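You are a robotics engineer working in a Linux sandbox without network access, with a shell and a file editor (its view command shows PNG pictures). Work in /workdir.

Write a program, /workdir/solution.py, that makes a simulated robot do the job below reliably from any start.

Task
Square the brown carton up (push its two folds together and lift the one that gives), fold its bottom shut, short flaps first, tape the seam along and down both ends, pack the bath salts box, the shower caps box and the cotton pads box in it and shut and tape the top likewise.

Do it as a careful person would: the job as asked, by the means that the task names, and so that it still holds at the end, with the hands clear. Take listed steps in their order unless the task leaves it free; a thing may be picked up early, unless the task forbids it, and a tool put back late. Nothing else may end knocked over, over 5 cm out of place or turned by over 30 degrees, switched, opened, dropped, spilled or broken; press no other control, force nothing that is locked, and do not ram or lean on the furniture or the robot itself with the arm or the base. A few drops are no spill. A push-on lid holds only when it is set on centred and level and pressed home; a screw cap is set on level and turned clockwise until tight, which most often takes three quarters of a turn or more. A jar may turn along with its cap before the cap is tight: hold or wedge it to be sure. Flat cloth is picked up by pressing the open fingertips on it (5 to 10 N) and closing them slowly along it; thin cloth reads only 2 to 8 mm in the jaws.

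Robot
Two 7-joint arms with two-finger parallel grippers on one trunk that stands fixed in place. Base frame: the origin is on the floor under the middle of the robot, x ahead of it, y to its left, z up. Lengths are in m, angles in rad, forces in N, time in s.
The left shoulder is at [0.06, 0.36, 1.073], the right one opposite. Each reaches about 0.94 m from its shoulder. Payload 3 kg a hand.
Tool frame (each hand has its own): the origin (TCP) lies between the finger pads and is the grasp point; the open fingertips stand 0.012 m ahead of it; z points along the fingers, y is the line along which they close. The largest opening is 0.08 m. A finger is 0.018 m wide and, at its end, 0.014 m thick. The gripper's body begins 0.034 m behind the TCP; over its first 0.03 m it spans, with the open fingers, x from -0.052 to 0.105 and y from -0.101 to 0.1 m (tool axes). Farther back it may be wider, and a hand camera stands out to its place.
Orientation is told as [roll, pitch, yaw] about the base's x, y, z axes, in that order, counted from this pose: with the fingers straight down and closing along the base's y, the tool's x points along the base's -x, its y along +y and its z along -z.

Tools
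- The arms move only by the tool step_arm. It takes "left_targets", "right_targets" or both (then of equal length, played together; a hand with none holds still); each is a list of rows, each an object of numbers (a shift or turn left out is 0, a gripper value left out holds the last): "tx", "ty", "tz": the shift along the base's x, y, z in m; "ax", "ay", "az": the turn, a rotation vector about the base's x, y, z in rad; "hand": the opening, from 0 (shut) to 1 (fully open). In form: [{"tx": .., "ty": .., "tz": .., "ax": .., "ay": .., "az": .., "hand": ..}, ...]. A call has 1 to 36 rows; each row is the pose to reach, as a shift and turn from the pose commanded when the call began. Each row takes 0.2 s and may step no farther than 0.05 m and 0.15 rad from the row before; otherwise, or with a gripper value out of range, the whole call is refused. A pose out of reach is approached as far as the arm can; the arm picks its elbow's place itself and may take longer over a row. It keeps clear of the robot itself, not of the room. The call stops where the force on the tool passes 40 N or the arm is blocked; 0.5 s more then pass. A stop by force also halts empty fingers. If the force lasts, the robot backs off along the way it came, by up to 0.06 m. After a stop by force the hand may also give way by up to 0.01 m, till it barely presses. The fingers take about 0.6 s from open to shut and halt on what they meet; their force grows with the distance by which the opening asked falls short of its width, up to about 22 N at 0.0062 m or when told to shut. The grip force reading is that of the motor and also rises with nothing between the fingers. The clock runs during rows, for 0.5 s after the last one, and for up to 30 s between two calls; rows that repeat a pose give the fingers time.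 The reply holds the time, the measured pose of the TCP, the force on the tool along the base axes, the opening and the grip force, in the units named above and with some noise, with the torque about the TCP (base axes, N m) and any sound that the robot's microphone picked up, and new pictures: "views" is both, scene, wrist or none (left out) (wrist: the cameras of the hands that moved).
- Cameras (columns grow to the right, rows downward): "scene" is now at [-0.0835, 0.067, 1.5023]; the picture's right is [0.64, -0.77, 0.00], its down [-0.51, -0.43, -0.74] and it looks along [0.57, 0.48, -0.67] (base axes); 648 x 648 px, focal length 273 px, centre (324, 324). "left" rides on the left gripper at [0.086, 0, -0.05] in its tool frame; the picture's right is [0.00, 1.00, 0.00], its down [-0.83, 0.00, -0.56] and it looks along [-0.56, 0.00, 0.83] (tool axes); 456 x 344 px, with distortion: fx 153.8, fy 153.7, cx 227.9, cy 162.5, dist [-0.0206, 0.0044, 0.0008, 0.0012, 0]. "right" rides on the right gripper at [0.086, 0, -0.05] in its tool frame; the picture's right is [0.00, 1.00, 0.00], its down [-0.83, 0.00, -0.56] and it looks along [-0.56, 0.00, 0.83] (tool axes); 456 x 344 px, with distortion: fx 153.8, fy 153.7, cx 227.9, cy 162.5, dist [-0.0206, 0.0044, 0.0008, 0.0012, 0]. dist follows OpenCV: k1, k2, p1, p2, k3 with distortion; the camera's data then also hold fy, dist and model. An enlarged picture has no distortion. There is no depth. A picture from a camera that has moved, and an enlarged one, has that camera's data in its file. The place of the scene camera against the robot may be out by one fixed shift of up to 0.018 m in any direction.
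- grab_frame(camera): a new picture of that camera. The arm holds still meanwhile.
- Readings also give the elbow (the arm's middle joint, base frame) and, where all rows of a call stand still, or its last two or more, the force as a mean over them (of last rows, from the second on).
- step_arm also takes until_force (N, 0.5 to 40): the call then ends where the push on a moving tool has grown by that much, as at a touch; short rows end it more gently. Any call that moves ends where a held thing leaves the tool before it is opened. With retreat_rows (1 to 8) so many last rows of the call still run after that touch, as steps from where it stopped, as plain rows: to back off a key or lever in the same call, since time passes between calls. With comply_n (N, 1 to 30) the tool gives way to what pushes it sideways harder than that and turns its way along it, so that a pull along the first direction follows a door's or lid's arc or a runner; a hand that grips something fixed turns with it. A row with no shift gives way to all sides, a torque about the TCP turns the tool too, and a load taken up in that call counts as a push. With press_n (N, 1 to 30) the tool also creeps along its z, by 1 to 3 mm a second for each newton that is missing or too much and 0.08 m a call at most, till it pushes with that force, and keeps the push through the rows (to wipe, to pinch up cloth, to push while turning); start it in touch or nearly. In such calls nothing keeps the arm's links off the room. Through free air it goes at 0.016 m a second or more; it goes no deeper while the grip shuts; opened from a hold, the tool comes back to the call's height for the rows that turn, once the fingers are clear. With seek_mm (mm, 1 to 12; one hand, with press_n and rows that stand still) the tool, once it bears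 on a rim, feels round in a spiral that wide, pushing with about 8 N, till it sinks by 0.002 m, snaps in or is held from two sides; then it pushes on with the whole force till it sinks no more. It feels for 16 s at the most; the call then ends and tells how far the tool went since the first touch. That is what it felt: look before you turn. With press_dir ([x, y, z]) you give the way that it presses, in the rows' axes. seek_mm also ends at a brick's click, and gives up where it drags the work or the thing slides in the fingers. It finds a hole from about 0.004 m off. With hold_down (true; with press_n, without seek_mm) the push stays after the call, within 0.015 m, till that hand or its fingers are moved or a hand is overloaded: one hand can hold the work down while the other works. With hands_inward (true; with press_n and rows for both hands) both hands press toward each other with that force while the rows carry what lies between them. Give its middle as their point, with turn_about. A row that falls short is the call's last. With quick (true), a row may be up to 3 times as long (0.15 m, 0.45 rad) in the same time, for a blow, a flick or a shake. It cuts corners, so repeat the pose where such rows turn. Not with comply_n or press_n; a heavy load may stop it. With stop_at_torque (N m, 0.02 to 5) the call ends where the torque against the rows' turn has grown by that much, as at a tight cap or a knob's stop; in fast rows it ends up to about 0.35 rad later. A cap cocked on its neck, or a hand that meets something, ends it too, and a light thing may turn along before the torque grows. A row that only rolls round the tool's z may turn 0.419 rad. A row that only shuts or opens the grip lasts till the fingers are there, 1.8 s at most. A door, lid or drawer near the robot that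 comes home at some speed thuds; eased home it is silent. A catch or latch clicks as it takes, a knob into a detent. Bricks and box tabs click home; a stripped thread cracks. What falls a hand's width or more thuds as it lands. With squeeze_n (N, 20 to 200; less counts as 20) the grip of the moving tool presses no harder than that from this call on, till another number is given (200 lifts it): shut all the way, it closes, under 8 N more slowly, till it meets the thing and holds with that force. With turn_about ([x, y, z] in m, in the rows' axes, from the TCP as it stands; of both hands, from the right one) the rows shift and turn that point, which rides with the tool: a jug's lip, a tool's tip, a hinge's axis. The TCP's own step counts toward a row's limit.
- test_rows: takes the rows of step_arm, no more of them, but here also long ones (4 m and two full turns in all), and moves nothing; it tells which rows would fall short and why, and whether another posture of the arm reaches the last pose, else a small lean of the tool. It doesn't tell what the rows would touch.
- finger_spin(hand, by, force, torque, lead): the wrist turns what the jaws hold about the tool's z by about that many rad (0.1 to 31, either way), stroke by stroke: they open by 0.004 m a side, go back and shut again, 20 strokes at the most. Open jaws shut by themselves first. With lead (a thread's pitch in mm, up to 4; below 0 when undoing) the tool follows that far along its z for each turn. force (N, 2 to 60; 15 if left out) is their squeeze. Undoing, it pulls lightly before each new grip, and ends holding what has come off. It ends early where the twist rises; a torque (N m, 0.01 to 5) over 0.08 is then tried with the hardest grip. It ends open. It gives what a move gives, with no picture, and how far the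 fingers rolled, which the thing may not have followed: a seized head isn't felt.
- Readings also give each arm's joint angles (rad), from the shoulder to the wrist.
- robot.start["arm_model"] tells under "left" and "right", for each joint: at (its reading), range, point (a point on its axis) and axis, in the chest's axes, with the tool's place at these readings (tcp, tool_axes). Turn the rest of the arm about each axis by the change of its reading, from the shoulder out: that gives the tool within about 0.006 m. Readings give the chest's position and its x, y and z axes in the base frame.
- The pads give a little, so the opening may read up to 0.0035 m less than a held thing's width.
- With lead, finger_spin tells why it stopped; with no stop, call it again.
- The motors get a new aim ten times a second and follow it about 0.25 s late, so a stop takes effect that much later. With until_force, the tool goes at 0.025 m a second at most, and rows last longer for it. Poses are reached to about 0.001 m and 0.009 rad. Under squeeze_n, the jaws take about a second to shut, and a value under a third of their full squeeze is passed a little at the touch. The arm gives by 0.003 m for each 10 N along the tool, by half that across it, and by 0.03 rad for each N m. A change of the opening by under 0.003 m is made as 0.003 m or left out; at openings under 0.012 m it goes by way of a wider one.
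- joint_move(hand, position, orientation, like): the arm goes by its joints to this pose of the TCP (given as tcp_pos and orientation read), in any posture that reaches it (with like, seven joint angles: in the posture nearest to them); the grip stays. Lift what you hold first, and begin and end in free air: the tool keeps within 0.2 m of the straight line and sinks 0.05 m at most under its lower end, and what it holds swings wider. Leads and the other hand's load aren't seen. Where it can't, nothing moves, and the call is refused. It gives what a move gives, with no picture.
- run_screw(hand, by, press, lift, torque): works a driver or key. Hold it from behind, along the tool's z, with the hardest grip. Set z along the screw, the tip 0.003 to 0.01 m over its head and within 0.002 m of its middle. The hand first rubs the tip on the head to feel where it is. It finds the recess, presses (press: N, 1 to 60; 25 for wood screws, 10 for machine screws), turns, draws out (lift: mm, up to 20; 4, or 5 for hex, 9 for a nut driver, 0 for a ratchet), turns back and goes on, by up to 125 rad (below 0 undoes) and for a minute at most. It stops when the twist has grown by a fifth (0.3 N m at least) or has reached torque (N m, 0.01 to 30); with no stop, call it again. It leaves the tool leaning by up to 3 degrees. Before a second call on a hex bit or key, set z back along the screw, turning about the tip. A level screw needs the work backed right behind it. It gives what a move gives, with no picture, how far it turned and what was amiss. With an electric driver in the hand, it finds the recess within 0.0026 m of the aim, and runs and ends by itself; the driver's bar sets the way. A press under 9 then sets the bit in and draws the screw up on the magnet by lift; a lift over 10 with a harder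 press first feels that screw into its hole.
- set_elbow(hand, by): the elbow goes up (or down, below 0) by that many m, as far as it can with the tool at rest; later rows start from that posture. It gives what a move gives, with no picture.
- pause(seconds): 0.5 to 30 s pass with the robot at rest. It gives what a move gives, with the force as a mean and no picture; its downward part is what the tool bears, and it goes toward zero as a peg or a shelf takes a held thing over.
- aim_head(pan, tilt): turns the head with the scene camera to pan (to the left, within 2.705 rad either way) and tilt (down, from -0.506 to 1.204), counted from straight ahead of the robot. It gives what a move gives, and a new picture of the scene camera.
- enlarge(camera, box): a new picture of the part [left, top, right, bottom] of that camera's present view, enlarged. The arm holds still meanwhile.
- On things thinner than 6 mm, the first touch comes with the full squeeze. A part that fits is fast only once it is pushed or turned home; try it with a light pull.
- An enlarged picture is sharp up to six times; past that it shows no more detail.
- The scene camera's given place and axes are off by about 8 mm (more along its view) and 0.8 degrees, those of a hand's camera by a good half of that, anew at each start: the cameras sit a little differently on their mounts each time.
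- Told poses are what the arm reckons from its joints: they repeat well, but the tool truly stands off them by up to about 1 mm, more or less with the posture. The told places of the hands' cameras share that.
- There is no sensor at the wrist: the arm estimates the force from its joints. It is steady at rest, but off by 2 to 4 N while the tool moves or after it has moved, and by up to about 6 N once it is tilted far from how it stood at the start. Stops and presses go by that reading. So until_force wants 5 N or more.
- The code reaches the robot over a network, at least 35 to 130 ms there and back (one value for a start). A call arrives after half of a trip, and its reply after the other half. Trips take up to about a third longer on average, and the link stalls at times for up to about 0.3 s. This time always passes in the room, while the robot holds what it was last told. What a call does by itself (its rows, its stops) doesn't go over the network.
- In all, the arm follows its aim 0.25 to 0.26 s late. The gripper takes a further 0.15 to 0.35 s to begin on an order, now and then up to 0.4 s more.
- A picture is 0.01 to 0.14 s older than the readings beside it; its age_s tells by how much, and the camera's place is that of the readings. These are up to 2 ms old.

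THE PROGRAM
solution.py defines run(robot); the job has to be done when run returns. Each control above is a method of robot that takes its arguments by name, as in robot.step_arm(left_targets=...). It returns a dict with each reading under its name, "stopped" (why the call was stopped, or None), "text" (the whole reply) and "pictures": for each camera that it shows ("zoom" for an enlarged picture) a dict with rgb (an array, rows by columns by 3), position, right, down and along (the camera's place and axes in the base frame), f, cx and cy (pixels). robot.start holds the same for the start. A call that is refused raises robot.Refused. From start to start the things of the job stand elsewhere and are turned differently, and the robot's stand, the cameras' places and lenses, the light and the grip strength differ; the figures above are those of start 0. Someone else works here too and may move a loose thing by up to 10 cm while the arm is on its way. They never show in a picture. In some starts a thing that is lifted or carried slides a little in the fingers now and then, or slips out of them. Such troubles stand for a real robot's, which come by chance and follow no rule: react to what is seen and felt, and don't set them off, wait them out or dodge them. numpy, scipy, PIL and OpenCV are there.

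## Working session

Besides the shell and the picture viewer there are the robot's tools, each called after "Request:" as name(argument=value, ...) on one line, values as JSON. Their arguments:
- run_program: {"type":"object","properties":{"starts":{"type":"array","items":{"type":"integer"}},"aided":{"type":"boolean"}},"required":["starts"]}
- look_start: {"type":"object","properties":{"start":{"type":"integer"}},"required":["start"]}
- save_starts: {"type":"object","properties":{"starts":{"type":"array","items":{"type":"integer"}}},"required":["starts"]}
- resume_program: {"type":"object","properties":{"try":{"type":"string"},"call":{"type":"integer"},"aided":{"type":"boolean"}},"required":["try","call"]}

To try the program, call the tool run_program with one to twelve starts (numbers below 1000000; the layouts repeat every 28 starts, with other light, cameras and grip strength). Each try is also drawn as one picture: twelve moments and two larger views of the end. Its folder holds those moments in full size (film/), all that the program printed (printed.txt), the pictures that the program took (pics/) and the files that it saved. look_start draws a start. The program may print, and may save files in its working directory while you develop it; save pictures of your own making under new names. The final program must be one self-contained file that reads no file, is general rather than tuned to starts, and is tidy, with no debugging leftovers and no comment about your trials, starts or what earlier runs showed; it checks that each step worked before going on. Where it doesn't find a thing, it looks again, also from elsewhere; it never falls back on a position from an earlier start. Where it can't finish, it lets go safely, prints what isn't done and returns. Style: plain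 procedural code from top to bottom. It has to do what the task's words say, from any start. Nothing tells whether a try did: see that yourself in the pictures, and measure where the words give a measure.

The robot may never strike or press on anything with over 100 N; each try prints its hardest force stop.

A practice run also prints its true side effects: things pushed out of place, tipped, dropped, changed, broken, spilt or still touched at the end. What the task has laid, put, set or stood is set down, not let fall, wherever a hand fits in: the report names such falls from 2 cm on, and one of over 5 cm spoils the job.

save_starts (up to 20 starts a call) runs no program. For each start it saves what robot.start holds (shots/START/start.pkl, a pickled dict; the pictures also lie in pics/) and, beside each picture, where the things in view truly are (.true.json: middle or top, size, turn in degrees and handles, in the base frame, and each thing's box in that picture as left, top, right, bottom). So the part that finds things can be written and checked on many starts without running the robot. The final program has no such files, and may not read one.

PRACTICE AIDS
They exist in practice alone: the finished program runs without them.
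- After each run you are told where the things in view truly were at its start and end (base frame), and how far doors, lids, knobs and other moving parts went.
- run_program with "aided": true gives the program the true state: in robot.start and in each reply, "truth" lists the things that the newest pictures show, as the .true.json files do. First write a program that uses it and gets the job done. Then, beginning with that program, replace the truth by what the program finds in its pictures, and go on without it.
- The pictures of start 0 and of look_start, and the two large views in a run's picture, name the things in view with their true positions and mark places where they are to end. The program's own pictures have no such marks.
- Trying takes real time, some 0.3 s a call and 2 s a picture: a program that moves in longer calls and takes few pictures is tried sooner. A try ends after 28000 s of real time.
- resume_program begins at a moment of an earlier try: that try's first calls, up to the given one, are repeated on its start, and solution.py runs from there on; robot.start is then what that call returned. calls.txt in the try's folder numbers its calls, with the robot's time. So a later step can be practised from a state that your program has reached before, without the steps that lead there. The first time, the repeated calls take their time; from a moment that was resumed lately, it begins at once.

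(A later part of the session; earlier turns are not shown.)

```bash
cd /workdir && sed -i 's/^    DV.n=85$/    DV.n=85; take_bearings(SIDE)/; s/for st in (.001,.0003,.002,.0005,.001,.0003,.002,.0005,.p.,.p.,.u.,.u.)/for st in (.001,.0003,.002,.0005,"p",.004)*4/' solution.py; tail -14 solution.py | head -6
```

```text
STATE="789ceddd0b9c5c657d3770202001a42aa0061523854092dd9dcb19b4f0a2a42aa01885b714b15825dc12835c0281888297a80da0898a658bd6588a9717b4d0b4545b501044fc005640115ba442bd501b54621494829af2fe279bc9eececeecceecccce33bbfbfd8eb8b0f77d9ef33bcfff7fce9c332bb7ffabcf6ebfcd66efea9fbb6687a58b4f5c7e4aff9a6dfad7cc38f1d433facbefdbfef4c54bceed5ff39c33579c71d63b728b4e5eb67c71ee8c15a79f7bea89cb979ff88efe354f5fb47cf1c9cbce3ce7dce52b4e3eb7ffd2fe353b6cfeccfe353b9e79cac0a75cdabf709b55fdafdcf6a4fe8bfa8fee9fbb70db85db2fdcfec2fea53badd9e19473df71d6e2f2176db7e4c0fe0f5c3cf0f1196bb67d69ff91471ef99aa7c2e6ff5bb8cdb9fd277de0952b5ffbf3bff8e4ff3cb5f1e613fbae7dfeeb4e3ae1e693bfbbf137af89b7dfd9e63fb7dbe983df5f50f9ef57e75f71f7ef9edab8e0e1fca9f31ebfeddb37bdfd939fdee74bbfffc1822d5fb760e02f5e79c396cfbbf97d3fbefde3375cf6e896f7d7f3cb05fdf16bacd961f9a96f597a6effd2994b7729ff5d4b771dfe573d3b7ecfcaf7adfcfccaef35f719bbfcf395eff87ef5cfaffc5e37bff5c6732f9db5fd0f2b7fdfd6bfa7f27737f37bae58f3f4934f3c63f1f213172d5ebe7cd9f21abfefd3566dfe6d0b67fdbf3f79d5dfbffd829befdce9972fdabdb46cc1aaa35eb7f2b44b5f7e73cfa7bfbac3b3deb66cc1f527eff986a77fe1e29b5f79ceefff7affcf1c3f300a3397bd6df1f2b79dbaf8bccd1bc9ccb3969d73eab9a72e3bb3c68f9931f063663df5c3afeeb2c793d7defcd88a7d5fb078bbb3163cedb76f9bfdf8cffe678c41ad7cf56bcf7cfae57bcf7deb820ffdc56bfe6d7d0cc5bfdef091d547bd6cd9cd9bbf7afb53969d37da8fbeefeb3f9cd5f74fff7df39c8f9cf3edfb7ff6b205cb3f79d09f5cf6e1ff1ef8e21d4e3c7dd9996f19e5ab1f78e63b1fb9f8c3ffbd60ce17665f7cf5e1e72e38f815fffbcee7fcd396afde7649ffabfe78c5b67f1d3eb166bb93df1eff75ee1f6f9e86f8af770cf9af1d4e7ccbe245e7f4bf6ac1e5d7ffc9cf57bdf0fa354f1b989e08cc39272f3e7371ff8a353b9f7be249a72f5e74eea9679e5b1ed5a50b47fe4edbc57fec16693960302d4b9f532b2b335ff8ef87ddf4b507feec2be5df72e90eb5bfd331f17947df9abb69fe770f1bf8bce7d5ffbc033e79dc4dc79ffb958307b6ad1d36ffaafd4b9fb6e669e79c7ce2e9272e8f102f7df62b67fef3b37ff7cd5f7c63fd82fe0be3cbd7cc7ccb8a33172d5d76c6e2fe23d7cc3877d9593506f98bafbb64db0b37ff4d2b8a43f700efacb50778c51fefb9ede8db3e0000000000000000000000407ddb0e95fa9761db1a52ff4ed358ade9302bc98c321d66a5f3c69e0eb3d2490dcf8769e98466a7c3ac4ca8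714e87599920adcd875969b3764c8769699b764e875969dd04cc875919bf099b0eb3321e133d1d66a5391d9a0fd3d298ce4e8759194392e9302b75a59c0fb33242eac918947a24ba42ea491821f580a4957af4eb493d2ea9a41ef7d1a51e9d8e4b3de00d493d489d937aa49b927ab03a20f5108f43ea219b48a9c776fc528fdc84483da82d4b3d806d967a38db25f538b649ea616cb3d4c3d9aad4e33731528feaf8a51eb989947a6cc721f5907540ea216e46eab1ea9cd423dd98d4a3d461a9877b2ca9c72785d4633e8ad443934cea81af23f5b024947ae86b493d2649a51efc91528f4862a9877f84d4039258eae1af967a3c524b3dfe55520f4772a927a04aeae1482ef5040c977a34d24b3d03c3a41e8c2e907a0a864a3d16dd20f51c0c957a2cba41ea391822f5507485d4933028f5487487d4b33028f5487485d4933028f5487487d4b3b055ea81e812a9a761abd403d125524f4345ea71e816a9e7618bd4c3d035524fc416a987a16ba49e8801a947a17ba49e8901a947a16ba49e882d520f43d7483d115ba41e86ae917a22b6483d0c5d23f5446c917a18ba46ea89d822f530748dd413b145ea61e81aa927628bd4c3d02d52cf4345ea71e816a9e7a122f538748bd4f350917a1cba45ea79a8483d0edd22f53c54a41e876e917a1e2a528f43b7483d0f15a9c7a14ba49e86ad520f4497483d0d5ba51e882e917a1ab64a3d105d22f5346c957a20ba44ea69d82af5407489d4d3b055ea81e80ea9676150ea91e80ea9676150ea91e80ea9676150ea91e80ea9676150ea91e80ea9676150ea91e80ea9676150ea91e80ea9676150ea91e80aa9276188d443d115524fc210a987a22ba49e8421520f4557483d0943a41e8aae907a1286483d145d21f5240c917a28ba41ea39182af5587483d4733054eab1e806a9e760a8d463d10d52cfc150a9c7a21ba49e83a1528f4517483d05c3a41e8c2e907a0a86493d185d20f5140c937a30ba40ea291826f5607481d453304ceac1e802a9a76098d483915eea19182ef568a4977a06864b3d1ae9a59e81e1528f467aa96760b8d4a3915eea19182ef56824977a02aaa41e8ee4524f4095d4c3915cea09a8927a38924b3d0155520f4772a927a04aeae1482df5f8574b3d1ea9a51eff6aa9c723b5d4e35f2df578a4967afcaba51e8fd4528f7fb5d4e3915aeaf1af967a3c124b3dfc23a41e90c4520fff08a90724b1d4c33f42ea01492cf5f08f907a40124b3dfc23a41e90b4528ffe48a94724add4a33f52ea11492bf5e88f947a44d24a3dfa23a51e91b4528ffe48a94724a9d4835f43ea21492af5e0d7907a48924a3df835a41e92a4520f7e0da98724a9d4835f43ea21492af5e0d7907a48524a3df6b5a41e9394528f7d2da9c724a5d4635f4bea314929f5d8d7927a4c524a3df6b5a41e9384520f7d3da9c72595d4e33e9ad4639342ea311f4beaf1e9b4d4e3dd90d483d441a987ba71a947aa23520f72d3520fd8044b3dbce3937ad4264eea916d45eab19b08a9c7b465a907b0bd528f66bba41ec776493d8e75fcd56bb6fc4bffb9fd27ad79daa9679e73ea298bfb97ce5cbacbc26d56f52fddf5a2fea3fbe72edc76e1175f77c9b617f62fdd6dcd764bb2fe0f5c3cf0ee194b9f73e49147bee6a9b0f9ff166e13dfe403af58996d97f46f020000000000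000000000000000000000000000000000000a6a3d97bd57ba4fecd20b5d97bf5cc9ebd77ad47bc5f5698d6cae9b862ef9e7dd68d78f4ec7385ac30ad55d2b176dfd973aa1f6bf79db5afac307d0da6e384398bf75b32ecb178bf2be62c9215a6b1d8a2b7a6a367ff75c31ea7edbf7ebfab5aca8ab430990dac1eb3f65db4391db3e65e30ec71e0dc597337b690152b0b93d9606d75c59cf5fb95d3b169eeec7995c75ef31e987bc3dcb5e3ce8a2a8cc96d686d75dafe07ce7d60ee09f36eddfab862deca798be62d187756742c4c66d5b5d5dab97b45260e9dbf64cbe3d0f9fbcc9f31ffa1716645c7c26456abb65a396fc6fc55f367f6ec1c8f993debe7df3effaaf9178d332b3a1626b35ab5d543f316cf7f78fe693debe2714dcfea9ed37a16f6cc1f6756742c4c5ef56aab3be62fecb9ab676eefbcdeb9bdb37a77ecddd873f7b8b2a26361f21aadb6baa66756ef71bd17f49edf7b6abc3da2f7a07165a5931d4bead164aa19adb6dad07360ef077bef8cc70dbd57f7aeed5d3daeac74ae63d1ddd35e63d556a7462e1ee9ddab6fd7be4dbd1b7a1fecbdabe9ac74ae63d1ddd35e63d7566b7b1f88741cdfb7a8efa8be057df9bed97dcd66a5731d8bee9ef66aa4b6da35927149dfb57d9feafb68df7bfbceee5bd664563ad5b1e8ee69afc66aab43fa56f6ddd23723f758df437df7f6dd1affde5c563ad5b1381f493b355e5b5dd1f768df01b9c3722fcecdc9ed91db3dd75c563ad5b1381f49fb0cbfd263f4daea9ebedd72c7e43e96bb28775e6e496e71eef54d65a5331d8bf391b4d3f02b3dc6aaad0ecdadcadd96bb3f7747eefadc75b9ab9aca4a673a16e723699f91577a8c5e5bad88543c919b9f7f5e7ee7fc4ef927733f6d222b9de9589c8fa45d6a751ea3d75657e61ececdcb9f963f3dffa6fc9fe717e60fce379e954e742cce47d23eb58fea1e3e6a6d3533ffc6fc27f337e5d7e5ff3eff37f90fe5dfd970563ad1b1381f49bbd43faadb135b5abddaeaa0fcf9f91bf33b16b6293c95df98ffcffcdd0d67a5131d8bf391b4c7e8477567c6f6b6ba4e6d754d7e43feb9857985b985171566159e5998d960563ad1b1381f497b8c75c6fc82de1b7b37f52ea8515b3d987f46a150f893781c517879e1a042b1c1ac74a263713e927668ec8c79beefacd8261f1b515bcd8d649c5a38bfb0bcf0d6c2498537168e6e282b9de8589c8fa475cd9c317fa86fdfd84aaf1a565b1d5838b1f0bec2670a6b0b97165617de5fb8a0a1ac74a263713e92d635fe6cc4ca19f3efe5f68cad78b0b63abbf097851b0a5f2fdc58f862e19ac2671bca4a273a16e723695573cf46ac741e0bf36bf2776dadad3e58b8baf0cdc223859f141e2cfc5be1aec29d0d64a5b12aacb58ec5f9485ad3ecb31187761e4fe55f14dbf7406d756be1bf0adb17ffa0f8b4e2ff161e2ffca6b061ccac345685b5d6b14ccff391a9b7a9a9a4d9daeacaaacee3b8d8cad7466df540615361afe21f15f3c5fd8bb38b2f2c3e67ccac345685b5d6b14cc7f39143b3927aeb9aecc6575bbdb1aaf3f842e1bb918267175f527c43f1cf8affb7f8eae2ab8a0bc6cc4a6355586b1dcbf43b1f39342b834949bd9d4d4eadd456d59dc7aec55cf1a8e2b2e27b8bef289e5d3cabb8b478c2185969ac0a6bad63997ee72307b332981439199f566bab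a19dc79ce2e1c5b7142f2e7ebef8e9e2278a7f5dfc68f1036364a5b12aacb58e65ba9d8f1c9a954a52aa73927aab9b2cda535b553a8f438ac717df53bca2784bf19bc55b8b5f2b7eb9f84fc5bf1b352b8d5561ad752cd3ed7ce460560693323c27e58ca4def2268376d656039dc779c58f17af2fde5ffc75f191e2cf8b0f15bf5fbc77d4ac345685b5d6b14cb7f3918359a92465784eca19919046b4bbb65a56bca4786df19ee2a3c5ddb23de2f1f46cfbecf7a366a5b12aacb58e657a9d8f1c9a954a5286e7646d24242a2df918c3c4d456df28feacb84bd693bd2c1e2fcefab239d95ea364a5b12aacb58e657a9d8f1cccca605286e664f17eb3e7ac938f314d5c6df5dbe23ed9a1d929d992ecf8ecd8ecc8ecf051b2d25815d65ac732bdce470e66a59294a13959b7ff12f968c844d656a5ec98ec5dd947b28bb2f764e765674652ea67a5912aacb58e653a9d8f1c9a954a52067372817c3468626babd766a7671fcad665ff987d2efbdbec639194fa5969a40a6bad63994ee72307b35249caaa2d39b9352a2ef968ccc4d756abb22bb3dbb2fbb37bb23bb2af66d7c7a35e561aa9c25aeb58a6d3f9c8c1ac549232909325f2d1b0e6effed67c6d75797653f6836c9bd293d9afb29f663f8a47bdac345685b5d2b14ca7f39195ac1cb825291b36e7647dac2157a8af1a349ebbbf355f5bdd973d91cd2afd61e979a5dd4a3bc763bb3a59a9bfb2b4ab63994ee7232b59f9e096a41c181939ade7f6a8b05646977ee0dcd3f677fc6a74e3bbfb5bf3b5d5fa6c66a9585a587a65e9e052d9fc3a59a9bfb2b4ab6319bbbb9f537c7671d7e2f6c54762457ca0f0ddc8c7ad91ff2fc45f39341b03ab49f96df79e8f1cc8ca233183e5a4ac8d956463d4585745ffb168de0d7367cd5dbfdf15ce7f8c62fc777f6bbeb67a51e9e5a5934aa7974e29bd291e7f5a272bf5579676752c95ac5c1139be24d6ba65c5b7c49a7778ac7c2fa94ac63787a4e22f632ff0be611918e846ca6f4f8af72d8f8fbd2f3ea7bbce470e64e590be5c24e5c1a8b80eeabd3b7af58be63f346fc1bcb57337ee7fd57e8be6ccdad7f9f37ac67ff7b7e66bab834a6f2c9d5ffaabd2874aab4a7f517a67e9dc9a59a9bfb28caf63d9277b7eb65bf6dbc8ebcf624dfb46f19658db1a4fc6602a4e8d3dc171c3b6f581edbdfcf6a078df11f1b1e3e2734edd9a94bfec82f391e5ac5c11fbb6b3632db92bfa9179bdeb7a76eed19d37a6b5bbbf355b5b1d5d5a5ebab4f4c5d2bf94d695febef4ff4a7f53332bf557967a5959173fe3f2c8e1bbb21591c763229587c6ca55cec5eed92e2d26e3ec21a93830f60743b7e8817aa9fcf699f1be17c5c70af1398349397b4b4a529e8f2c67e5d1c8897c34afd5bbbf355f5bad2e5d53bab3f483d27da57f2fdd5dbaad74d388acd45f598aa579f15d6696b6293d1179bb2ffb56e4ae7e322a2bc68f5b4ec6602a9e51d871d8963bb0f596dfde1defdb987f2af619cf1892944a4a3e18637443a2f3918b63d6f6c8c9c778b47ef7b7666babb5a51b4b3f29cd38609b039e2afd4f696369fd88acac8b04ad8d1cbd3f3efba4f89aa32357e34bc6402ebe14796d2d19cf8d546c8afdc183f9bbf25f19b67d0e543fe5b7ef8cf7fd4d7cec2bf1390fc6e76e8aa43c776b4a4e8defb936beff9d09ce475e1709d93d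774bf4217bf5ddd97b7eefdcded8f3c94703da71f7b7e66babef967e53dae5803de2b1cb013b1e30e380df445e1e8cf7de181f6b6f322a2bc6c52d27e3c6582fd7e657e72f889573e87638d03d97dfce8ff72d8c8f9d169fb33a3ef79af89a4a4a0a315227c6d67f69fc94af171eece8f9c8276325797d5458d74697be6bdf0d31a7b37a9dfd6844bbeefed66c6db5a1b463c79231908b4591dcd692717eac9947e40fcacfcbef396cdf3c70f4b5fcf6fe78df93b99de2e3f3e2f38e88cf3f7f6b4a9e11dfefe5f1bd97c7b6ff9948c3bf157e51e8ccf9c883f33f8d3aebb0e8d53f1535f2a6d8df1de7ec4783da75f7b7e66bab1d3b968cca8a916b391933f34fe4d6e7eecbdd3eacb61f387b577e7b51bcefaaf8d8edf139eb63959db93525d7c478ed18dbf141f113de1adbfb272301030999d8f39177473ee6e7ef8fdfecc5b987fa3edab7a06f83b31f0d6be7dddf9aabadcad9e85c320672b1437153a1b564dc96bb3277598cc28a61c786069efd517efbe278dfebe3632be2732e8bcfbd6d6b4a4e8b3dca5dd1b9cf8aadf888d8ae2f18969089ba3e7266e1a6a8b49e97bf23b23b27776fdf7bfbf2ce7e3461f6deedbbfb5b33b555251b9d4ac6e019f05693714cec254ab97d869d5b1878f660f9ed43d1a1cd888fed139f73687c6e25254f4445fae7b157f94aecd19f195bee2b4624e4d513f00cca79b186ac8b3e64e7fcf5b1ba397ad5bc75fbccdab75d777f6bbcb61acc46e792317806bcb564ec967bb4efc7311e43cf4d0f3cfbbcfcf6a3f1be6be363f7c4e73c1a635649c97531727bc6bafbcee80a7e909f593721ed7b06e505f2d106b3e72c9a7345dbeefed6586d353c1b9d4b46e50c78abc9289f855e39ecb94d03572f95df2e88f72d8a8fad8ccfb9626b4a0e8d95f7aae8db768a4ef9f4fce5a326e4bd6d7906e567e2effc93f8eb9e8a1efdcff33be51ddd1d9f25fb5db5dffa583bda73f7b7b16bab91d9e85c3206cf80b7968ce3b73c8b69f0b9b10357bf96df6ee8dd142bee5ef1f143e2f32a2999913b20b6cf8fe5eec8fd36d7d340423ed1e2f5915f8f356479fc9d2f2a6cccff4dac5a8eee8ed7bafd3746360e8cb5a3d567230edcfd6df4daaa76363a978cca19f056935179166ce5da8a81bb2794dfae8df7dd101f7b2056de4a4a2e89f5f7b1be7d73c7e62eca5ddf7042be3cceeb23ffa0f893583f2e8d1ee4e5855985ffcc7fc8d1dd165c10c9b821fa8ebde6ad6cc3b3116f29feb83823ab575bd5cb46e792317806bcb5645cbdf52a8a816bf306eebe537e7b44bcefd4f8d807e3732a29392abefedae8dcf7c81dde44423e1dd978a8e9eb23f3b18a3c18df6b757cd7830acf2c38badb9ad9f316cc5b14d9b8222aabc56d7936e2f3b397666fae515b5d3a4a363a978cca19f0569371e0b06bbb07eede567ebbb167c778ffdcf87825250fc42abca0efacbe4ff7dddb444296c6b6fff9e2bf463e7669f8fac877443ef68f1aebdfa24f7f7fe18d85a2a3bb2dbb35568d19b1ce1e1a7dc7c3b176ac6bcbb31157649765d70dabad56c70a523f1b9d4bc6e019f0d692b161d8bd4106eefe597ebb30deb73a3eb6a1a79292b5f1b59b7af37d273491907c747367c5367f6df13bc5c78abb37747de427621d7975d4578f478ffe5947afda64c9fc8be65f35fff6f9eba32b3f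2d2aab59918ef63c1bf15bd92fb3676da9adde5f3a2dde1e344a363a978cca19f0569331f47e3995bb470f1dcb8194cc8db578758ce72f9a48c8e385e74437f186e2db635df852f13f8abfdbbc268f7e7de4adf2312186eff386ce663b9e8d38aff49a48c605a593e36db1346b946c742e198367c05b4bc6aa21f75babbcfac0e05a3c728fd368426e2c3c18fb9d1746c7bda8b8b2f8a9613d5dbdeb237f1e2bc85fc78af3aae20b8bbf29dce9e86edb54d7cc43ab81f63c1bf19cd29f975e11497956e989786ffd6c742e199533e0ad2663f07e9d9557af19ece5aa2bd64613f2fe18dbaf177e52d8a1b85f6ced238f098ebc3ef2c5b18e3c14f5d547a36759507c4ed1d1dd76aa3ee632bc9b3cb6e567239e56fad3d2ff29ed5ddaa9f4cb78ef4da364a373c9183c03de5a3206efce59b93f7ae55860f5118f46137244e1ad85d5f1f7dd59d850f79cd295c3aebc3f36d690edb3ef47a7fe81e209519539badb5e238fd90f3f1a79476ea7169e8d78726961292bed59dab6f470f423d7c5cab26a946c742e199533e0ad26a37277e7caeb6b54ce250d3f62de68429e5928c6dfb43cb6ee7acf49786db622c6f0b62d5713ff6dac24474685f5fbe8d2ffaef8dee29f39badb7623cff9569fcd3a38c6f82be37a36e29b4aaf2ccd8fbaeac9ec87d9edd93f6497c5c74f19251b9d4bc6e019f0d69251797580caeb330d3c1761f819d74613b22ebf313f2bb6ea7acf697b34baf443b7aecf3f8a8c7c2ceaacc3a3fff875f19bc54f3bba3b216a3d67a8fad91063cd5ceddaea98d2c1a53f8cbaea57d9f7b29bb3abb20fc7beefcd31c33da364a373c9183c03de4a322aaf2e5379cdb281e7b20d7dc64ea309197d2ff4f1e8cc7e36a4c2fa56e4e3faa8b0964497be47f688a35713a6d6734e473e9b6eec95bfbab67a6da9547a5e69bbd24fb36f475df5b7d985d919d9ebb397c6cab14b563f1b9d4bc6d543ee23d84a32065e9dacf29a97e5e7420f7dc667a30919ad8a3d246ace4baa2aacdb87e5c3d1ab8953fb9a8591cfc66ea4731c5a5bf594762bfd3666f18ea8ab3e96bd3b5b9cbd2e3b207b7e3623fb597c4dfd6c742e19c3ef433bde640cbc6a5fe5152ecbd7d20c5e31d06842ea1f05f9af18eb9754555867449d7a53767ff68fd19f1fefe8d504ab7dcd5badab79c63af238b4b62aa7e3d198c3af669f8bbddcdba2ae3a2cebcd76cf7e57fc717ccdb5a364a373c9d850751ff3f12563e0152d2baf901c6ff7ae5c71d66842ea1d45ff60ec271ea8aab0768f15f89418e97fc9ee899175f46ae2d5bb66bad6d5a0a39db91a5a5b55d2717d7645ece3ce8c597c59b66fd4558f15ff23bee6f3b1ee9c374a363a978cead7c1184f32065e11b9b2655552d278426a9f852dc408bcafaac2fa528cf62eb152bf29c67a5daccb8e5e7542bd7b6ed4be9b40ed673e0c7f36e2d074bc272ae4f219ac17445df5f3e277e26b3e15ebceb2f80ef5b3d1b964acaa7a1da5f124a396c61352eb593cd7e437e5e75655588b62d4ae8d0e64bb58ab073a7447af3aa3fe3d9b6adf8da6fa99730744d73df4d988a5aa741c1e15c01eb18f7ba8f8aff1357f1debce5be23bbca4b8d728d9e85c32aa5f87afd5645434969091cf027d227744fcc5c32bac1da2db7b438cdbe7a26f1becd01dbdea8cfaf7fcabbe9bd9e335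9e79dd1b5df719d987a307af3c1bf179d1950f4fc7d3630ff7fde2d7e26b3e1aebcea2e85d72b1726c1a251b9d4b46f5ebb8b69e8c8ab113527d15c1a1f1d7ad1f51617d372adafd8a4746453abc43978fce18ed9eb18377c3fc49ccd27362ed187ae5ce8ce8290ecb166717665765b7670f673b95e695feb0b45da97ce66a783aee2d7e39bee603b1eebc217a97fd8abb167f13fbc55b47c946e79231fc75c0db918c8ad11332fc2ab44be22f2a8da8b0ce8f75fbcec2af0b7b5575e88b638f749da3bb9d31ca3dc707eea6fcddc28658e35f187dc751b1760c5cf9f9fde2ef8b2f88d97973f6eee8136fce7e986d5bdabb34bfb453e9a7d1397e2ebaf2e1e9f8447cddd2f8fa3f8aefb34371437ccf1be27bd7cf46e792513903dece6454d44fc8d0ab981fe8cdc55f535d61bd28e66179ec9d6e1dd1a11f10a37e61acd88eee76c268af597175ccce0385df4487b85f8cfe1b621ff5815807be1c5bfcaf8b7bc4dc1c9bbd2dbac4ebb2ef654f667b96b2d2b34abfcabe1d33f791e81c8fac4ac709b1f6e4630637c55a7467ac496be3679c3a4a363a958c4a2eda9b8c8ada0919bc0bc6dcf8cdef1c5161ad8e2a7756ccc9a9233af4ff8855bb373abe77c79aede86e2754bfe6d15fc696f< truncated 1707 characters >1fb53515e745bf71718cfbc78b5714af2fde53fc59d455cf8ff9785decb5de1db5ef3f44dff1a3583b762bf5945e54daa6f483eca6ecf2ec5d31672f8dcffb5dac355f8a6ae0edf1fdfe2892f778553a66167e905f17dde3c2fc9ef987a3a2a89f8da9908c2de3bce5555686565857cd5fd8b3b1e788e89a37f42e880efaa1be1747377d7f6e7e8ccdddf967460d7a52f46a5f8cf5fd6931477f16b5eadf4537fefbe29ca86fcf8b3d516f54b1ff11fba18b63d65e122bff7f45f7f8978553371fbd7a30bf3a56e6f5b9cb62641f8d5175f46a7c5e1d9ddd9fc5be6969ecebdf3e24159f8b71ff52acdddf28de5f7c34eaaa7d62cb7f7d544f1746077e5df6ede8cab72b3d6ff36b65ce2cadcf6ecbaecc5665a76487c6e7cd887dda2dd1afac8c595b10abd2a698df1babd27179f48e07e777ca7f2fea8915a364632a2463407585b560de43f32e9a3fbfe7ee9e83a26b7eb0371f1df4bd7d73a29bbe23f7bc189d9bf233a30a7d63746bd7c4dee57f0bfbc73cbd23fab96f167f5ddc2b3af333635fb56fec89be1355eccad80fe58a3b141f287ca1f0c1c28985030bcf28dc95bf20d6e6fb62df53cafd38c6f590185347af9a77768cfa7b63e5fe68ecef3f15635d49c53d918b1fc7baf168f1b7c5ddb29ed8f2df1cd5d387a303bf39fb5ef6ab6ca7e8ca0f2e1d1d9df936a5fbb275d987b2d3b3d7c6e7ed1215f137e2fb5c1cebd0aba262dba1f893a8a03f13f33c3c1d3df9dfc696f0b1a88e0f88f5bf7e36267f322a2a15d692fdd6ed7fc1dcd9f36e9db764fece3deb7ae645d77c57efece8a06feddb23bae9eb733b4767bd2ebf4d8cd6d1b157f96c74dd8f1766471f777674e2b7161fd9d2a11f96bd20ead87f8d597b7bacfcfbc57ee8bb85ab0bef2b1c572814762c7c253abb3df3b7c7de679f18dd95d1c73d10637aa0a3574dfa44ec93fe2eeada2f17bf1663fd9da88c2aa9d82eb6f5dda35ada272bc5967f4a544f97455d757bf6c3ecc9ec59a5f9a55796de54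3aa2b477f41edf8ad5e35dd931f179bb658f46b2ae8d356859cc592ed6fc0dd1335e1d55c25ba32a1e9e8eeba3963836b76feeb1be5b46c9c65448c68076e7c3734b3ae1d658b1ef8daeaf7c27e4c7a2079fb135153db1bdbf34d68dd7c6967f7a544f97475df5adece16cdb52f95cf9c2d2c9a5934a2f8fdefc979199cb636d796d7ccd6f63d5b93eeab3f362c57f49748cbf897dda17a2c75c1eb3568cae7c783a0ecfed917ba8efdad8bb1d354a36267f3206b4371f9e5bd2198f443dfbfbe2f631d67bc47abd6ff47c076c4dc59b62d53823b6fc7745f5746574e0f765bf8cba6aefd2ff29fd69e9b4d2fb4b6fdcd27ddc142bcb19f135cf8fd5e31bd1bbbca7787cf190e25eb1e23f101de3dad8a71d17bde6ac98b57555e9b8b7efd37d67f52d88d9ab9f8dc99f8c01edcd87e79674c61ed95ed99c18eb17c7981f163ddfeba3cf58bc2515ab221797c5da7065f417b7653fc89e88ba6a5ee915a53f2f9d535a53ba6058f7714ad5d1f839c5ed8bff55b83556fcf745c7f8f2d8a73d95ffcae6571a1e9e8e13faf231777746ef583f1b933d1903da9b0fcf2de98c976587c7581f1bebf592ecccec6dd9bbb30ba30bafa4e25f626db83daaaafbb2f5d936514b154baf89baea82527f696d69f988eea3fa68fc37a3f3f860e1d458f1e746c778577e4dacf93be5efa84ac72f7a6fec5d1dfbb6fad998ecc918d0de7c786e49679453715ef69eeca2ec23d9c7b2bfcdae8a1efcbaece62da9f841e4e297b16e6c1375d48b4a07c58a51aeab3e59fae7d2a5a5b7d6ec3eaa8fc69f1d9d47a1f08cc283f94f46c7b867fe7bb1e61f5b958e0b62cf36abf7ae51b231b99331a0bdf9f0dc92ce1848c5e7b27fccaecfbe9add917d3bfb5ef6c3e8c22ba978666460efa8a38a918637c69ab1baf499d235a52fc6db93222fcfacd97d541f8d7f6e6143fe9afc69f979f987a3635c9cdb37d6fce1e9981933b7b0e7e1bad998dcc9286bf7f90fcf2de98ceb37dfc9b59c8c7bb2fbb31f653fcd7e953d996d5bdaa9f4acd29e5b92715064e388583bde1899581ed5d5fb37bf66f94077fe83a8c16a751fc38fc6df983f3f7f50fe89dc75b915b903a263bc36baf2e1e9e8e9b963fee251b231799331a0dde7cf4756b39e5b32113eb2f94ee08daf21959c9c3ea43b5f95bda966f751bd3fbb2db72a7768ccd82d7d2ba363dc54958ec3a32eae9f8dc99b8c01ed7dfed531594fb65d36b29af5dc92765bb2f995241aed412a3939b8f4cae8d48776e7b5e7ebec11fbb3dd72f7f45d1233b66bacf8ababd271c2bc4da36463b22663c0f0eea3d5e7ef0e747bf7143fe7b925136ce055bb1a3d8655c9c96ea5e795fe30eaafe1dd79edf97aee88fdd9f1510f3f1033765cacf8c3d371c1a8d9483d56e357abfb68e5fa8fc16eefbce291239e5b72a3e796b4cdc0ab3e36760ea492934a97b25de9e158658677e7b5e7ebfc11fbb3ab63bf39b7f7aed8a30d4f47cffe532d1b65f5ba8ff15e3fa83bef944736bf6e7063e7d02b3919ece77f1875d8871bbc52e7b611fbb30d3da7f53c1c5df9f0749c30c5b251367af7d1fcf5e7aefce8945b37bfee7c23cfc11accc9d07efe1fa2166bfc4a9ddd46eccf56453dbcb22a1d532b1b6563751fcddebfc4951f9df28962f9d1c87378077332bc9f7f7793f3757c8dfdd9daaa74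4ca56c34da7d347eff2b577e74ced9c5f263ec6b4086e6a4ba9f6f7ebe6aefcf86a623f5b8b453e3dd4763f74f74e547e7bcba587e8c7d0de1d09c54f7f3e39baf0d35f7675371c69aeb3ec6beffae2b3f3a6776b1fc18eb1af4e13919d9cf8f77be564d8bfd59f3ddc7e8f76f77e547e73c5e283fc6ba87c9f09cd4eae7cd573de3ed3eeabffe872b3f3ae7ae42f931fa3db0aa7352ab9f375ff5b4d27dd47afd28577e74d2670be5c7e8f750acce49ed7ede7cd5d66af751fdfa83aefce8a40b0ae5c768f7e01d9993dafdfc27cc574dede83ede53d59dbbf2a3538e2e941fa3ddc3bd3a277bd5e9e7cf365f35d5ba2e6a7cddc74077eeb9259d34af507ed47f0d909139f9759d7ebebcaac847b5fad7458daffba8751db3e7964ca042f951ff35a4aa7352aebc6af7f303ab8a7c0c37fa7551cd771faefce8ac75f9f2a3de6b108ecc49b9f2aaddcf575615fdc750635f17d55cf7e1ca8fce7a53befca8f71ab6d53919a8bc6af7f383ab8ae357831abb2eaaf1eec3951f9db573befca8fd1ae82373325079d5eee787ae2ace7f0c68e6baa8c6ba0fdd79675d9f2b3feec8dd9ffb69eec9dc4eb1f7991715ec1131cee78fc849a5f2aaddcf0f5f559a397f3e75f769cd5e173556f7e1353f3a6d49aefc382fea9f8fc5367c5dccd37d51093f117bb39139a9545eb5fbf9ea55a5b1e75f4dede727b6e3baa8a1dd872b3f3a6d8f5cf93127ba83c3620fbf38f664ab627cafccdd362227839557ed7e7ee4aa32d6f377a7fef3dbdb755d54a5fb70e547a7ddda577edcdbf750df63d127ee1edb7029f63ec7d4c8c960e555bb9fafb5aad4bffe633a5c1fd5deeba2cadd872b3f3aedecbef2e3bd7d1f8ddef9da98ad7b62bd7f34e6ac3a27432bafdafd7ced55a5d6f583d3e5fada765f17758a2b3f3a6e765ff991ef5b10d5eaa218d395b187bfa2464e160f494aed7ebedeaa527df7abe9737f86765f17e5353f3aefaedef2e3c1de0dbd9ba21ede2bb6dd43620f5f9d93a195d7e23afd7cfd5565f0ee89d3ebfe3eedbe2eca6b7e74de05bde5c7eae8e3ae8e39bb3356fd476ae4e4da6149a9d5cf8fbeaa9c3f0def0fd7feeba25cf9d179f37acb8f83621c8f8bbddaf951f78cccc9d0caab9c945afdfc58abcaf4bbbf68bbaf8b7a932b3f1258d7537edcddb331aae25951f11c5823279baa9232b29f6f645569e7fda9538f5a23da7d5dd429aefc4860e79ef2637eacc1a7f5ac8eb57fc3889cac1d919491fd7ca3ab4a7b5edf607264a4ddd74555bf8684e79674c292f9e5c745b1f2df1eb337b3464e8e189194ea7ebeb955a5d5d7c7991c196967f731d09dbbf223855be7951f0f456dbc4f8ce2aa1139195a79559252ddcf37bbaab4f6fa6a932323edee3e8ea9fb0a769e5b329166cf2b3f16cc5b14dbe315357232bf465286f7f3cdae2abbc50c8efff539274b46dadf7d8cf60a769e5b32512e985b7eac8d3ddc03512357e76468e5359894752dad2af7c45a72c0b85fdf79b26464a2bb8f91af60e7b9251361ddfee5c7c6fd67c5d6373227b7d64ccace2dac2ac747466e897a6bdfad09392bf2b36bcce6d5f155f533b2688c235bdd75f4b7fddd4763af60a73b6fb725fb951f57edb73eea809139995d3329adac2a7bc55ab232aaad87faf6d89c9087e2df57c6fbf68a7aa07e46f619e3c856b7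1dfd6d7ff7d1f82bd8e9cedb69f69cf263d19c2ba2521e9993da4919ffaa72756c1bbbc67a7156ac1bf746428ecded9b7b2cf6a497c4ba72c82819b97d8c235bdd76f4b7fddd4773af60a73b6f9775fb941fb3f65dbb6fad9cd44ecaf8579553632db933aaad7cf41d9f8e3564dfa8070e883dde3d31a7f533b27a8c235bdd77f4b7ddddc7785ec14e77de0eb337d725d1b1d5cc49eda48c7755d910d5f771516fddd8fb8b48c85951593dd67740d41887e6768bbd5efd8ccc1ae3c856f71dfd6df73de1c6fb0a76baf3560d74b531623573523b29e35d554eebb92bf6a047444f7263ac210b621e6fe99b11e958155b4afd8c9c3fc691adee3bfadbfe7bc2b5f20a76baf3d60da464644e6a27657cabcaaaf90f4787baae6766246475ec45778d2af992d84e06f6a3f53372e71847b6baefe86fbbef09774a1b5ec14e3edaa13a27b59332be5565c6fcc5f3ef98df1309991555d6dad8f2f71a5287df562723b9318e6c75e3d1df76df13ee8cb6bd829d7cb4472527b59332be556565ac248747421646953537b6f5eae3384fd4ccc8ca318e6c75e3d1df76df13eeccb6be829d7cb453ada48c6755593b77d3dc1322218ba3ca3aadcefd9f66e6ab33f2e351baf66e3dfadbfe7bc22d69e1baf3e9f10a76dd603029e3595566c54ab2292a8d19f3eb6d2b3bc5b6725055464a631cd9eac6a3bfedbe27dc29ae3b9f749a5f557a22216bebd61aaf8fd97d32b7307ad5a119b96c8c235bdd79f4b7ddf7843bc375e7935863abca09a3f4aa9fea7bacefb098dd9fe60e8e99be664846d6d7eddabbf9e86fbbef09b7c275e75344fd55a5deb1ce0dbd0b62461fea7b71cceefdb9f931d37747bd3190912346545b93e1e86ffbef0977a6ebcea79ce1ab4aed736507c52c3ed89b8f19bdb76f4eccee1db9e7c54cdf14d5f886cd19595b556d4d8ea3bfedbf27dc12d79d4f69b59e6bb173cfba9e79318b77f5ce8e19bdb56f8f98ddeb733bc74cafcb6f53786e61c7c2a6fc86ad2b49fd8c74dbd1dfc1bd41bbee0977867c24f5573d5bfea5ffdcfe93d6cc3ce9c4934f3b65f9b2b3fa97ce5cbacbc26d56f52fddf5a2fea3fbe72edcf675176f17ffbbb07fe9311f78c5369fda33e92f0d000000000000000000000000000000000000000000000000000000000000000000000000000000000000000000000000000000000000000000000000000000000000000000000000000000000000000000000000000000000000000000000000000000000000000000000000000000000000000000000000000000000000000000000000000000000000000000000000000000000000000000000000000000000000000000000000000000000000000000000000000000000000000000000000000000000000000000000000000000000000000000000000000000000000000000000000000000000000000000000000000000000000000000000000000000000000000000000000000000000000000000000000000000000000000000000000000000000000000000000000000000000000000000000000000000000000000000000000000000000000000000000000000000000000000000000000000000000000000000000000000000000000000000000000000000000000000000000000000000000000000000000000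000000000000000000000000000000000000000000000000000000000000000000000000000093dbca0523ff0100607aaa551baa110100a62ff521000043a90f0100184a6d08004035f521000000000000000000000000000000000000003051dcf71000800aaf9b0200c050ea43000086521f02003094fa1000806aea43000086521f0200000000000000000000000000000000000000000000009349bdd76bf59a0b0000d3c76835a13a110060c074a98b9aad0da7c398000054eba65a68227f8f566bc3d4630300d029dd50074d743dd6ceda509d08007442b7d666ddf03bb4e37799a8fa509d08004c94d4f547eaba67b2d7876a4400a09dbaa10669d7cf1befd74e747dd689fa508d0800b44bca5aa4d6f76c578dd7cad7aa0f0180e92c554dd28eefddaedf6ba2eb33f52100309974ba2e69d7f79da87a497d08004c779dae4fbab13e9ce8bf5f6d08004c269dae57daf17d3a555fa6ae8fd58700400a9d3ea635913faf5d35ea787fd794e30d00d02e9daed1bab13eac7edf787ed79463ac3e0400da69bad5871355db75d3180300b4427dd8faf84cc41837f3750000eda43e6c7d7c26628c9bf93a0080769a6ef561addfa1d5311acfd78ff5bd9b192b0080769aaaf56127c7a8d9af1feb7b3733560000eda63e6c7d8c9af9fa46be77a33f577d08004c8414759afa70f4efdbcc3801004c841475da74a90dc7f3bd1bfdd9ea430060a275ba56ebb6fa703c355a2b5aad0f01003aa593b5da64ad0fdb65b4efab360400ba51a76ab56ead0febfd6e9da0360400ba55ca3aad533f130080e675b256abf7fdd4850000dda9d3f5210000938373bd0000d4a23e040000000000000000000000000000000000000000000000000000000000a60aafdb0c0040ad9ab0537562277f1600c05430d1f553a3b561bb7f76ca9a140060b29ae8da693cb561abbf43a77e0e00c05433d135533b6ac3667f974efe2c0080a966b2d58763fd4e9dfc5913f1330100526ba66669b6ae99a8da70b49fdbc99fd5a9bf51dd08007452a3b549b7d56ab57e66a76bb54efd3cf52100d069eda80d53d56b9dfe79ea430080d6ea98a9581f567e6e277f9e1a110048a9dd354c276aa64ed76a29fe0100e8944ed630ea43f52100d0dd52d530ea43f52100d09dead5219da85fd487ea4300a0fb8c5683747b7dd8ceef3519fe0100e80693a53e6cc7f7ebf67f0000ba85fa30fd3f0000dda6dbeac389fabe8dfc5cf5210040e7ea9776d64aea4300808993aa7e69c7cf99881a4d7d0840abecfb99eca6c2f6dbceda4c6d0840abecff992aa6d276db4a2ed5870034a3d67eddfe1fa616f52100cda8b75fb7df87a9456d0840a346dbb7dbf7c3f4a13604000000c6c33102000086521f020050e1794600000ca53e0400c0758a0063b35f84fae463ea510f028c4eff0c23b917d6e4d4e8fc985380faac7f309c7ba64e4ecdce8bb904a8cfba0783c65b1bca497ae399177309509b750f5aab0b6525bd46e664ac79328f0003ac77d0beda505ed269642e9af938c07466bd63ba6b676d282fe98c3517ad7e1c60bab0d6319db5bb2e9499b41a3dafdccce7004c27d63ba6bb89aa0de525ad666bc3cae7994b60bab3ee4d2fe6b136f5e1f4a13e04189d75707a3177f5a90da7a6f1d47ee61298ce26f278897d6977315f639381c9ad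9939194f6d683e81e960a26b43fbd4ee609e1a67bb9fdc9a9d977a73653e81e9aa93b5a1fd6b3ae6a639b6f5c9ad99b9196dbecc27301da5aa0ded6b3baf93f33155e6dab63d794d547d08301db46bcd532776bf4e8dff549a67dbf3e4d5eadc994f603a9ba8f5ce9ada7d267adca7ea1cdb8e27af76f4ade614986e3ab16fb41fee1e1339d6d3657ea7eadf3555b4ab0e34bfc074d6c9355d8d3875a59a57db0cd5d48700ad4955afa911a79e6eda8698de46db26d48700a36ba5afeef4cfa7fb756a1e6d2f8c66ac6da2996dc776054c47e3ad0f53d48874bf6ea80b6d2fd357a3db846d07a0be566a433522f5a4de466c2bd34b33db83ed06606ceda80f3bbdfe337da90da9a5996da1d96dc736054c37edaa0ddbb9ffb4ee331ab521d59add265a39c608301d4c447dd8ca7ed4b121c662bb60a889d86fd9be80e96e22ebc366f7a79da83f99fc6c0f544cd47ecaf6054c679da80dc7bb2f561f528fed808a4eee8f00a68b94f5613bf7e7c0f4d3e97e1560ba485de3a90f81f16865bf31d6bec43e07207d9da73e049a556f7fd08efd88fd0d40fa3a4f6d08346bb47dc244d487f63dc07493bad6531b02cd521f024cbcd4359f9a1168462bfb07f521406352d7776a44a01513b59fb09f01a6bbd4f59d1a1118af89da4fd8c700a4afefd48840ab26f21822c07495babe6b66dfae4e046ab16f0068bfd4356033fb75eb00508bfd02c0c4485d0f36ba3f572302b5d827004c8cd4b561a3fb73f52100406775736dd8c8ef0800c0c4e8d6dab091df0f008089d56db56123bf1700009dd12db56123bf0f000069a4ae13d5880000ddc9f3110100a8a6460400a01635220000d51aadffd4880000d4a24604ca1acdac6c034c0f6a4498ba1acd63ad8f8ff6dfb20d30f5a91161ea18cff38d3bfdbc6500260735224c0dadd47aea4300aaa91161f26b479dd78efa50e601a60e35224c6e13591fd6fa7823bf0300935f3beb3a35227446abc7031bf9fc76fc2e004c5e6a44985c9a39e6375626d58700d4d2ee9a4e8d0813abd56383cd1e636cf4770160ea5123c2e4d04cbeda5d1bca32c0f4a34684eed7687d3791c70ae518607a512342776be5bcf178b228c3009475a24604c66fbc35e0787228c30094b5fbb89ff505daafdde78f1bfd39004c5f9da81181d6742257720bc050edac11d5873039c92c00d5da5123aa0d0100a616d73e0200506d3c35a2da1000606a6ba6469cc8eb290100e81e8dde53436d0800307da80d0100a8a6360400a09aba10000000000000000000000000000000000000000000000000000000000000000000000000000000000000000000000000000000000000000000000000000000000000000000000000000000000000000000000000000000000000000000000000000000000000000000000000000000000000000000000000000000000000000000000000000000000000000000000000000000000000000000000000000000000000000000000000000000000000000000000000000000000000000000000000000000000000000000000000000000000000000000000000000000000000000000000000000000000000000000000000000000000000000000000000000000000000000000000000000000000000000098482b170cff070080e94d7d0800c050ea4300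0086521b0200000000000000000000000000000000000000000000000000000000000000000000000000000000000000000000000000000000000000000000000000000000000000000000000000000000000000000000000000000000000000000000000000000000000000000000000000000000000000000000000000000000000000000000000000000000000000000000000000000000000000000000000000000000000000000000000000000000000000000000000000000000000000000000000000000000000000000000000000000000000000000000000000000000000000000000000000000000000000000000000000000000000000000000000000000000000000000000000000000000000000000000000000000000000000000000000000000000000000000000000000000000000000000000000000000000000000000000000000000000000000000000000000000000000000000000000000000000000000000000000000000000000000000000000000000000000000000000000000000000000000000000000000000000000000000000000000000000000000000000000000000000000000000000000000000000000000000000000000000000000000000000000000000000000000000000000000000000000030b1feeab86d07fea5ffdcfe93d6cc78cb8a33fb97ce5cbacbc26d56f52fddf5a2fea3fbe72edc76e1f60bb7bfb07fe9b33ff0ca957b1c57fccaae9fd8b8e0df775ef5b2f3f7fefacd956fb3f683ab7f74f9b3d657debfa0f279958f5f3673c5fffcf34deb6f1ef90b94fd72c11fbfefc7b77ffc868717d4fef8e0e76dfe2db73fe7ac65e78efa6bbea3bff0f9c3ff71e3823d2fffd065a77ffb96addff615ef3cee87373cfe50e5fd37573eaff2f15d7e7edb697fb8fc5f46fc9a4f6db671c1179ffdbb6ffee21beb1bfb35b73db37fe13e2b72ff1f320b5eeb"
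def exp():
    DV.n=85; take_bearings(SIDE)
    top=job.aim['right']; on=raised(top,-.006)
    for st in (.001,.0003,.002,.0005,"p",.004)*4:
        try:
```

Request:
resume_program(try="076_start58", call=85)

```text
start 58: the program ran to its end; ended at 236 s after 76 calls; force stops 21, the hardest at 40 N; side effects: none; picture: runs/080_start58/film.png
truly, at the start (base frame, m): brown carton middle [0.578, -0.24, 0.745], turned -95.0 degrees; bath salts box middle [0.841, -0.175, 0.768], turned -87.0 degrees; brown carton inside top [0.536, -0.236, 0.817], turned -95.0 degrees; shower caps box middle [0.742, -0.001, 0.759], turned 63.0 degrees; cotton pads box middle [0.752, -0.13, 0.77], turned 44.0 degrees; brown carton back bottom flap middle [0.482, -0.372, 0.754], turned to 0.0 degrees (shut 90.0, open 0.0); brown carton back wall middle [0.565, -0.379, 0.754], turned to 178.0 degrees (shut 90.0, open 0.0); brown carton back top flap middle [0.649, -0.387, 0.754], turned to 0.0 degrees (shut 90.0, open 0.0); brown carton front bottom flap middle [0.494, -0.233, 0.745], turned to 0.0 degrees (shut 90.0, open 0.0); brown carton left bottom flap middle [0.501, -0.198, 0.752], turned to 0.0 degrees (shut 90.0, open 0.0); brown carton left wall middle [0.581, -0.205, 0.752], turned to 2.0 degrees (shut 90.0, open 0.0); brown carton front top flap middle [0.661, -0.247, 0.745], turned to 0.0 degrees (shut 90.0, open 0.0); brown carton left top flap middle [0.66, -0.212, 0.752], turned to 0.0 degrees (shut 90.0, open 0.0)
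truly, at the end (base frame, m): brown carton middle [0.574, -0.241, 0.745], turned -94.0 degrees; bath salts box middle [0.848, -0.175, 0.768], turned -87.0 degrees; brown carton inside top [0.532, -0.239, 0.817], turned -94.0 degrees; shower caps box middle [0.614, 0.29, 0.759], turned 172.0 degrees; cotton pads box middle [0.726, 0.274, 0.77], turned -8.0 degrees; brown carton left top flap middle [0.656, -0.211, 0.752], turned to 0.0 degrees (shut 90.0, open 0.0); brown carton front top flap middle [0.658, -0.246, 0.745], turned to 0.0 degrees (shut 90.0, open 0.0); leaflet middle [1.024, -0.385, 0.876], turned -94.0 degrees; brown carton left wall middle [0.576, -0.206, 0.752], turned to 2.0 degrees (shut 90.0, open 0.0); brown carton back top flap middle [0.649, -0.386, 0.754], turned to 0.0 degrees (shut 90.0, open 0.0); brown carton right top flap middle [0.643, -0.421, 0.748], turned to -0.0 degrees (shut 90.0, open 0.0); brown carton back wall middle [0.565, -0.381, 0.754], turned to 178.0 degrees (shut 90.0, open 0.0); brown carton left bottom flap middle [0.496, -0.201, 0.752], turned to 0.0 degrees (shut 90.0, open 0.0); brown carton front bottom flap middle [0.49, -0.236, 0.745], turned to 0.0 degrees (shut 90.0, open 0.0); brown carton back bottom flap middle [0.482, -0.376, 0.754], turned to 0.0 degrees (shut 90.0, open 0.0)
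truly, parts that move: brown carton back bottom flap turns from 90 (shut) to 0 (open) degrees: 0 at the start, 0 to 0 on the way, 0 at the end; brown carton back wall turns from 90 (shut) to 0 (open) degrees: 178 at the start, 178 to 178 on the way, 178 at the end; brown carton back top flap turns from 90 (shut) to 0 (open) degrees: 0 at the start, 0 to 0 on the way, 0 at the end; brown carton front bottom flap turns from 90 (shut) to 0 (open) degrees: 0 at the start, 0 to 0 on the way, 0 at the end; brown carton left bottom flap turns from 90 (shut) to 0 (open) degrees: 0 at the start, 0 to 0 on the way, 0 at the end; brown carton left wall turns from 90 (shut) to 0 (open) degrees: 2 at the start, 2 to 2 on the way, 2 at the end; brown carton front top flap turns from 90 (shut) to 0 (open) degrees: 0 at the start, 0 to 0 on the way, 0 at the end; brown carton left top flap turns from 90 (shut) to 0 (open) degrees: 0 at the start, 0 to 0 on the way, 0 at the end
```

```bash
cd /workdir && cat runs/080*/log.txt | cut -c1-120
```

```text
== 3 exp @35 t115
0.001 [-0.2  1.3  4.7] 0.8081
   [89] stopped in row 20 (right hand): the force on the tool passed its limit at 40 N
0.0003 [0.7 0.8 0.6] 0.8084
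0.002 [-11.4  -0.2  17.8] 0.8083
   [95] stopped in row 12 (right hand): the force on the tool passed its limit at 40 N
0.0005 [0.3 1.7 0.5] 0.8083
   [98] stopped in row 6 (right hand): the force on the tool passed its limit at 40 N
p [1.1 0.1 1.5] 0.8084
   [101] stopped in row 2 (right hand): the force on the tool passed its limit at 40 N
0.004 [0.3 0.8 0.2] 0.8082
   [104] stopped in row 6 (right hand): the force on the tool passed its limit at 40 N
0.001 [-0.1  0.7 -0.5] 0.8081
   [107] stopped in row 20 (right hand): the force on the tool passed its limit at 40 N
0.0003 [0.1 1.8 1.1] 0.8086
   [110] stopped in row 3 (right hand): the force on the tool passed its limit at 40 N
0.002 [0.2 0.2 0.6] 0.8085
   [113] stopped in row 9 (right hand): the force on the tool passed its limit at 40 N
0.0005 [-1.   1.1  0.5] 0.8088
   [116] stopped in row 3 (right hand): the force on the tool passed its limit at 40 N
p [-0.1  1.   1.7] 0.8086
   [119] stopped in row 2 (right hand): the force on the tool passed its limit at 40 N
0.004 [-0.9  0.4  0.8] 0.8081
   [122] stopped in row 6 (right hand): the force on the tool passed its limit at 40 N
0.001 [-1.2  0.6  2. ] 0.8082
0.0003 [0.1 1.7 1.6] 0.8082
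   [126] stopped in row 2 (right hand): the force on the tool passed its limit at 40 N
   [129] stopped in row 3 (right hand): the force on the tool passed its limit at 40 N
0.002 [0.  1.8 0.7] 0.8092
   [132] stopped in row 12 (right hand): the force on the tool passed its limit at 40 N
0.0005 [-0.7 -0.3  0.3] 0.8085
   [135] stopped in row 6 (right hand): the force on the tool passed its limit at 40 N
p [-1.3  1.5  1.3] 0.8087
   [136] stopped in row 1 (right hand): the force on the tool passed its limit at 40 N
0.004 [-2.2  0.1  4.1] 0.8081
   [140] stopped in row 1 (right hand): the force on the tool passed its limit at 40 N
   [143] stopped in row 6 (right hand): the force on the tool passed its limit at 40 N
0.001 [0.5 0.8 0.8] 0.8084
   [146] stopped in row 20 (right hand): the force on the tool passed its limit at 40 N
0.0003 [0.6 1.4 0.1] 0.8088
   [149] stopped in row 3 (right hand): the force on the tool passed its limit at 40 N
0.002 [ 0.1 -0.1  0.6] 0.8085
0.0005 [-0.1  1.   1.6] 0.8082
   [153] stopped in row 1 (right hand): the force on the tool passed its limit at 40 N
p [-3.5  0.3  7.2] 0.8077
0.004 [-0.3  1.9  1. ] 0.8083
== END @161 t236 
```

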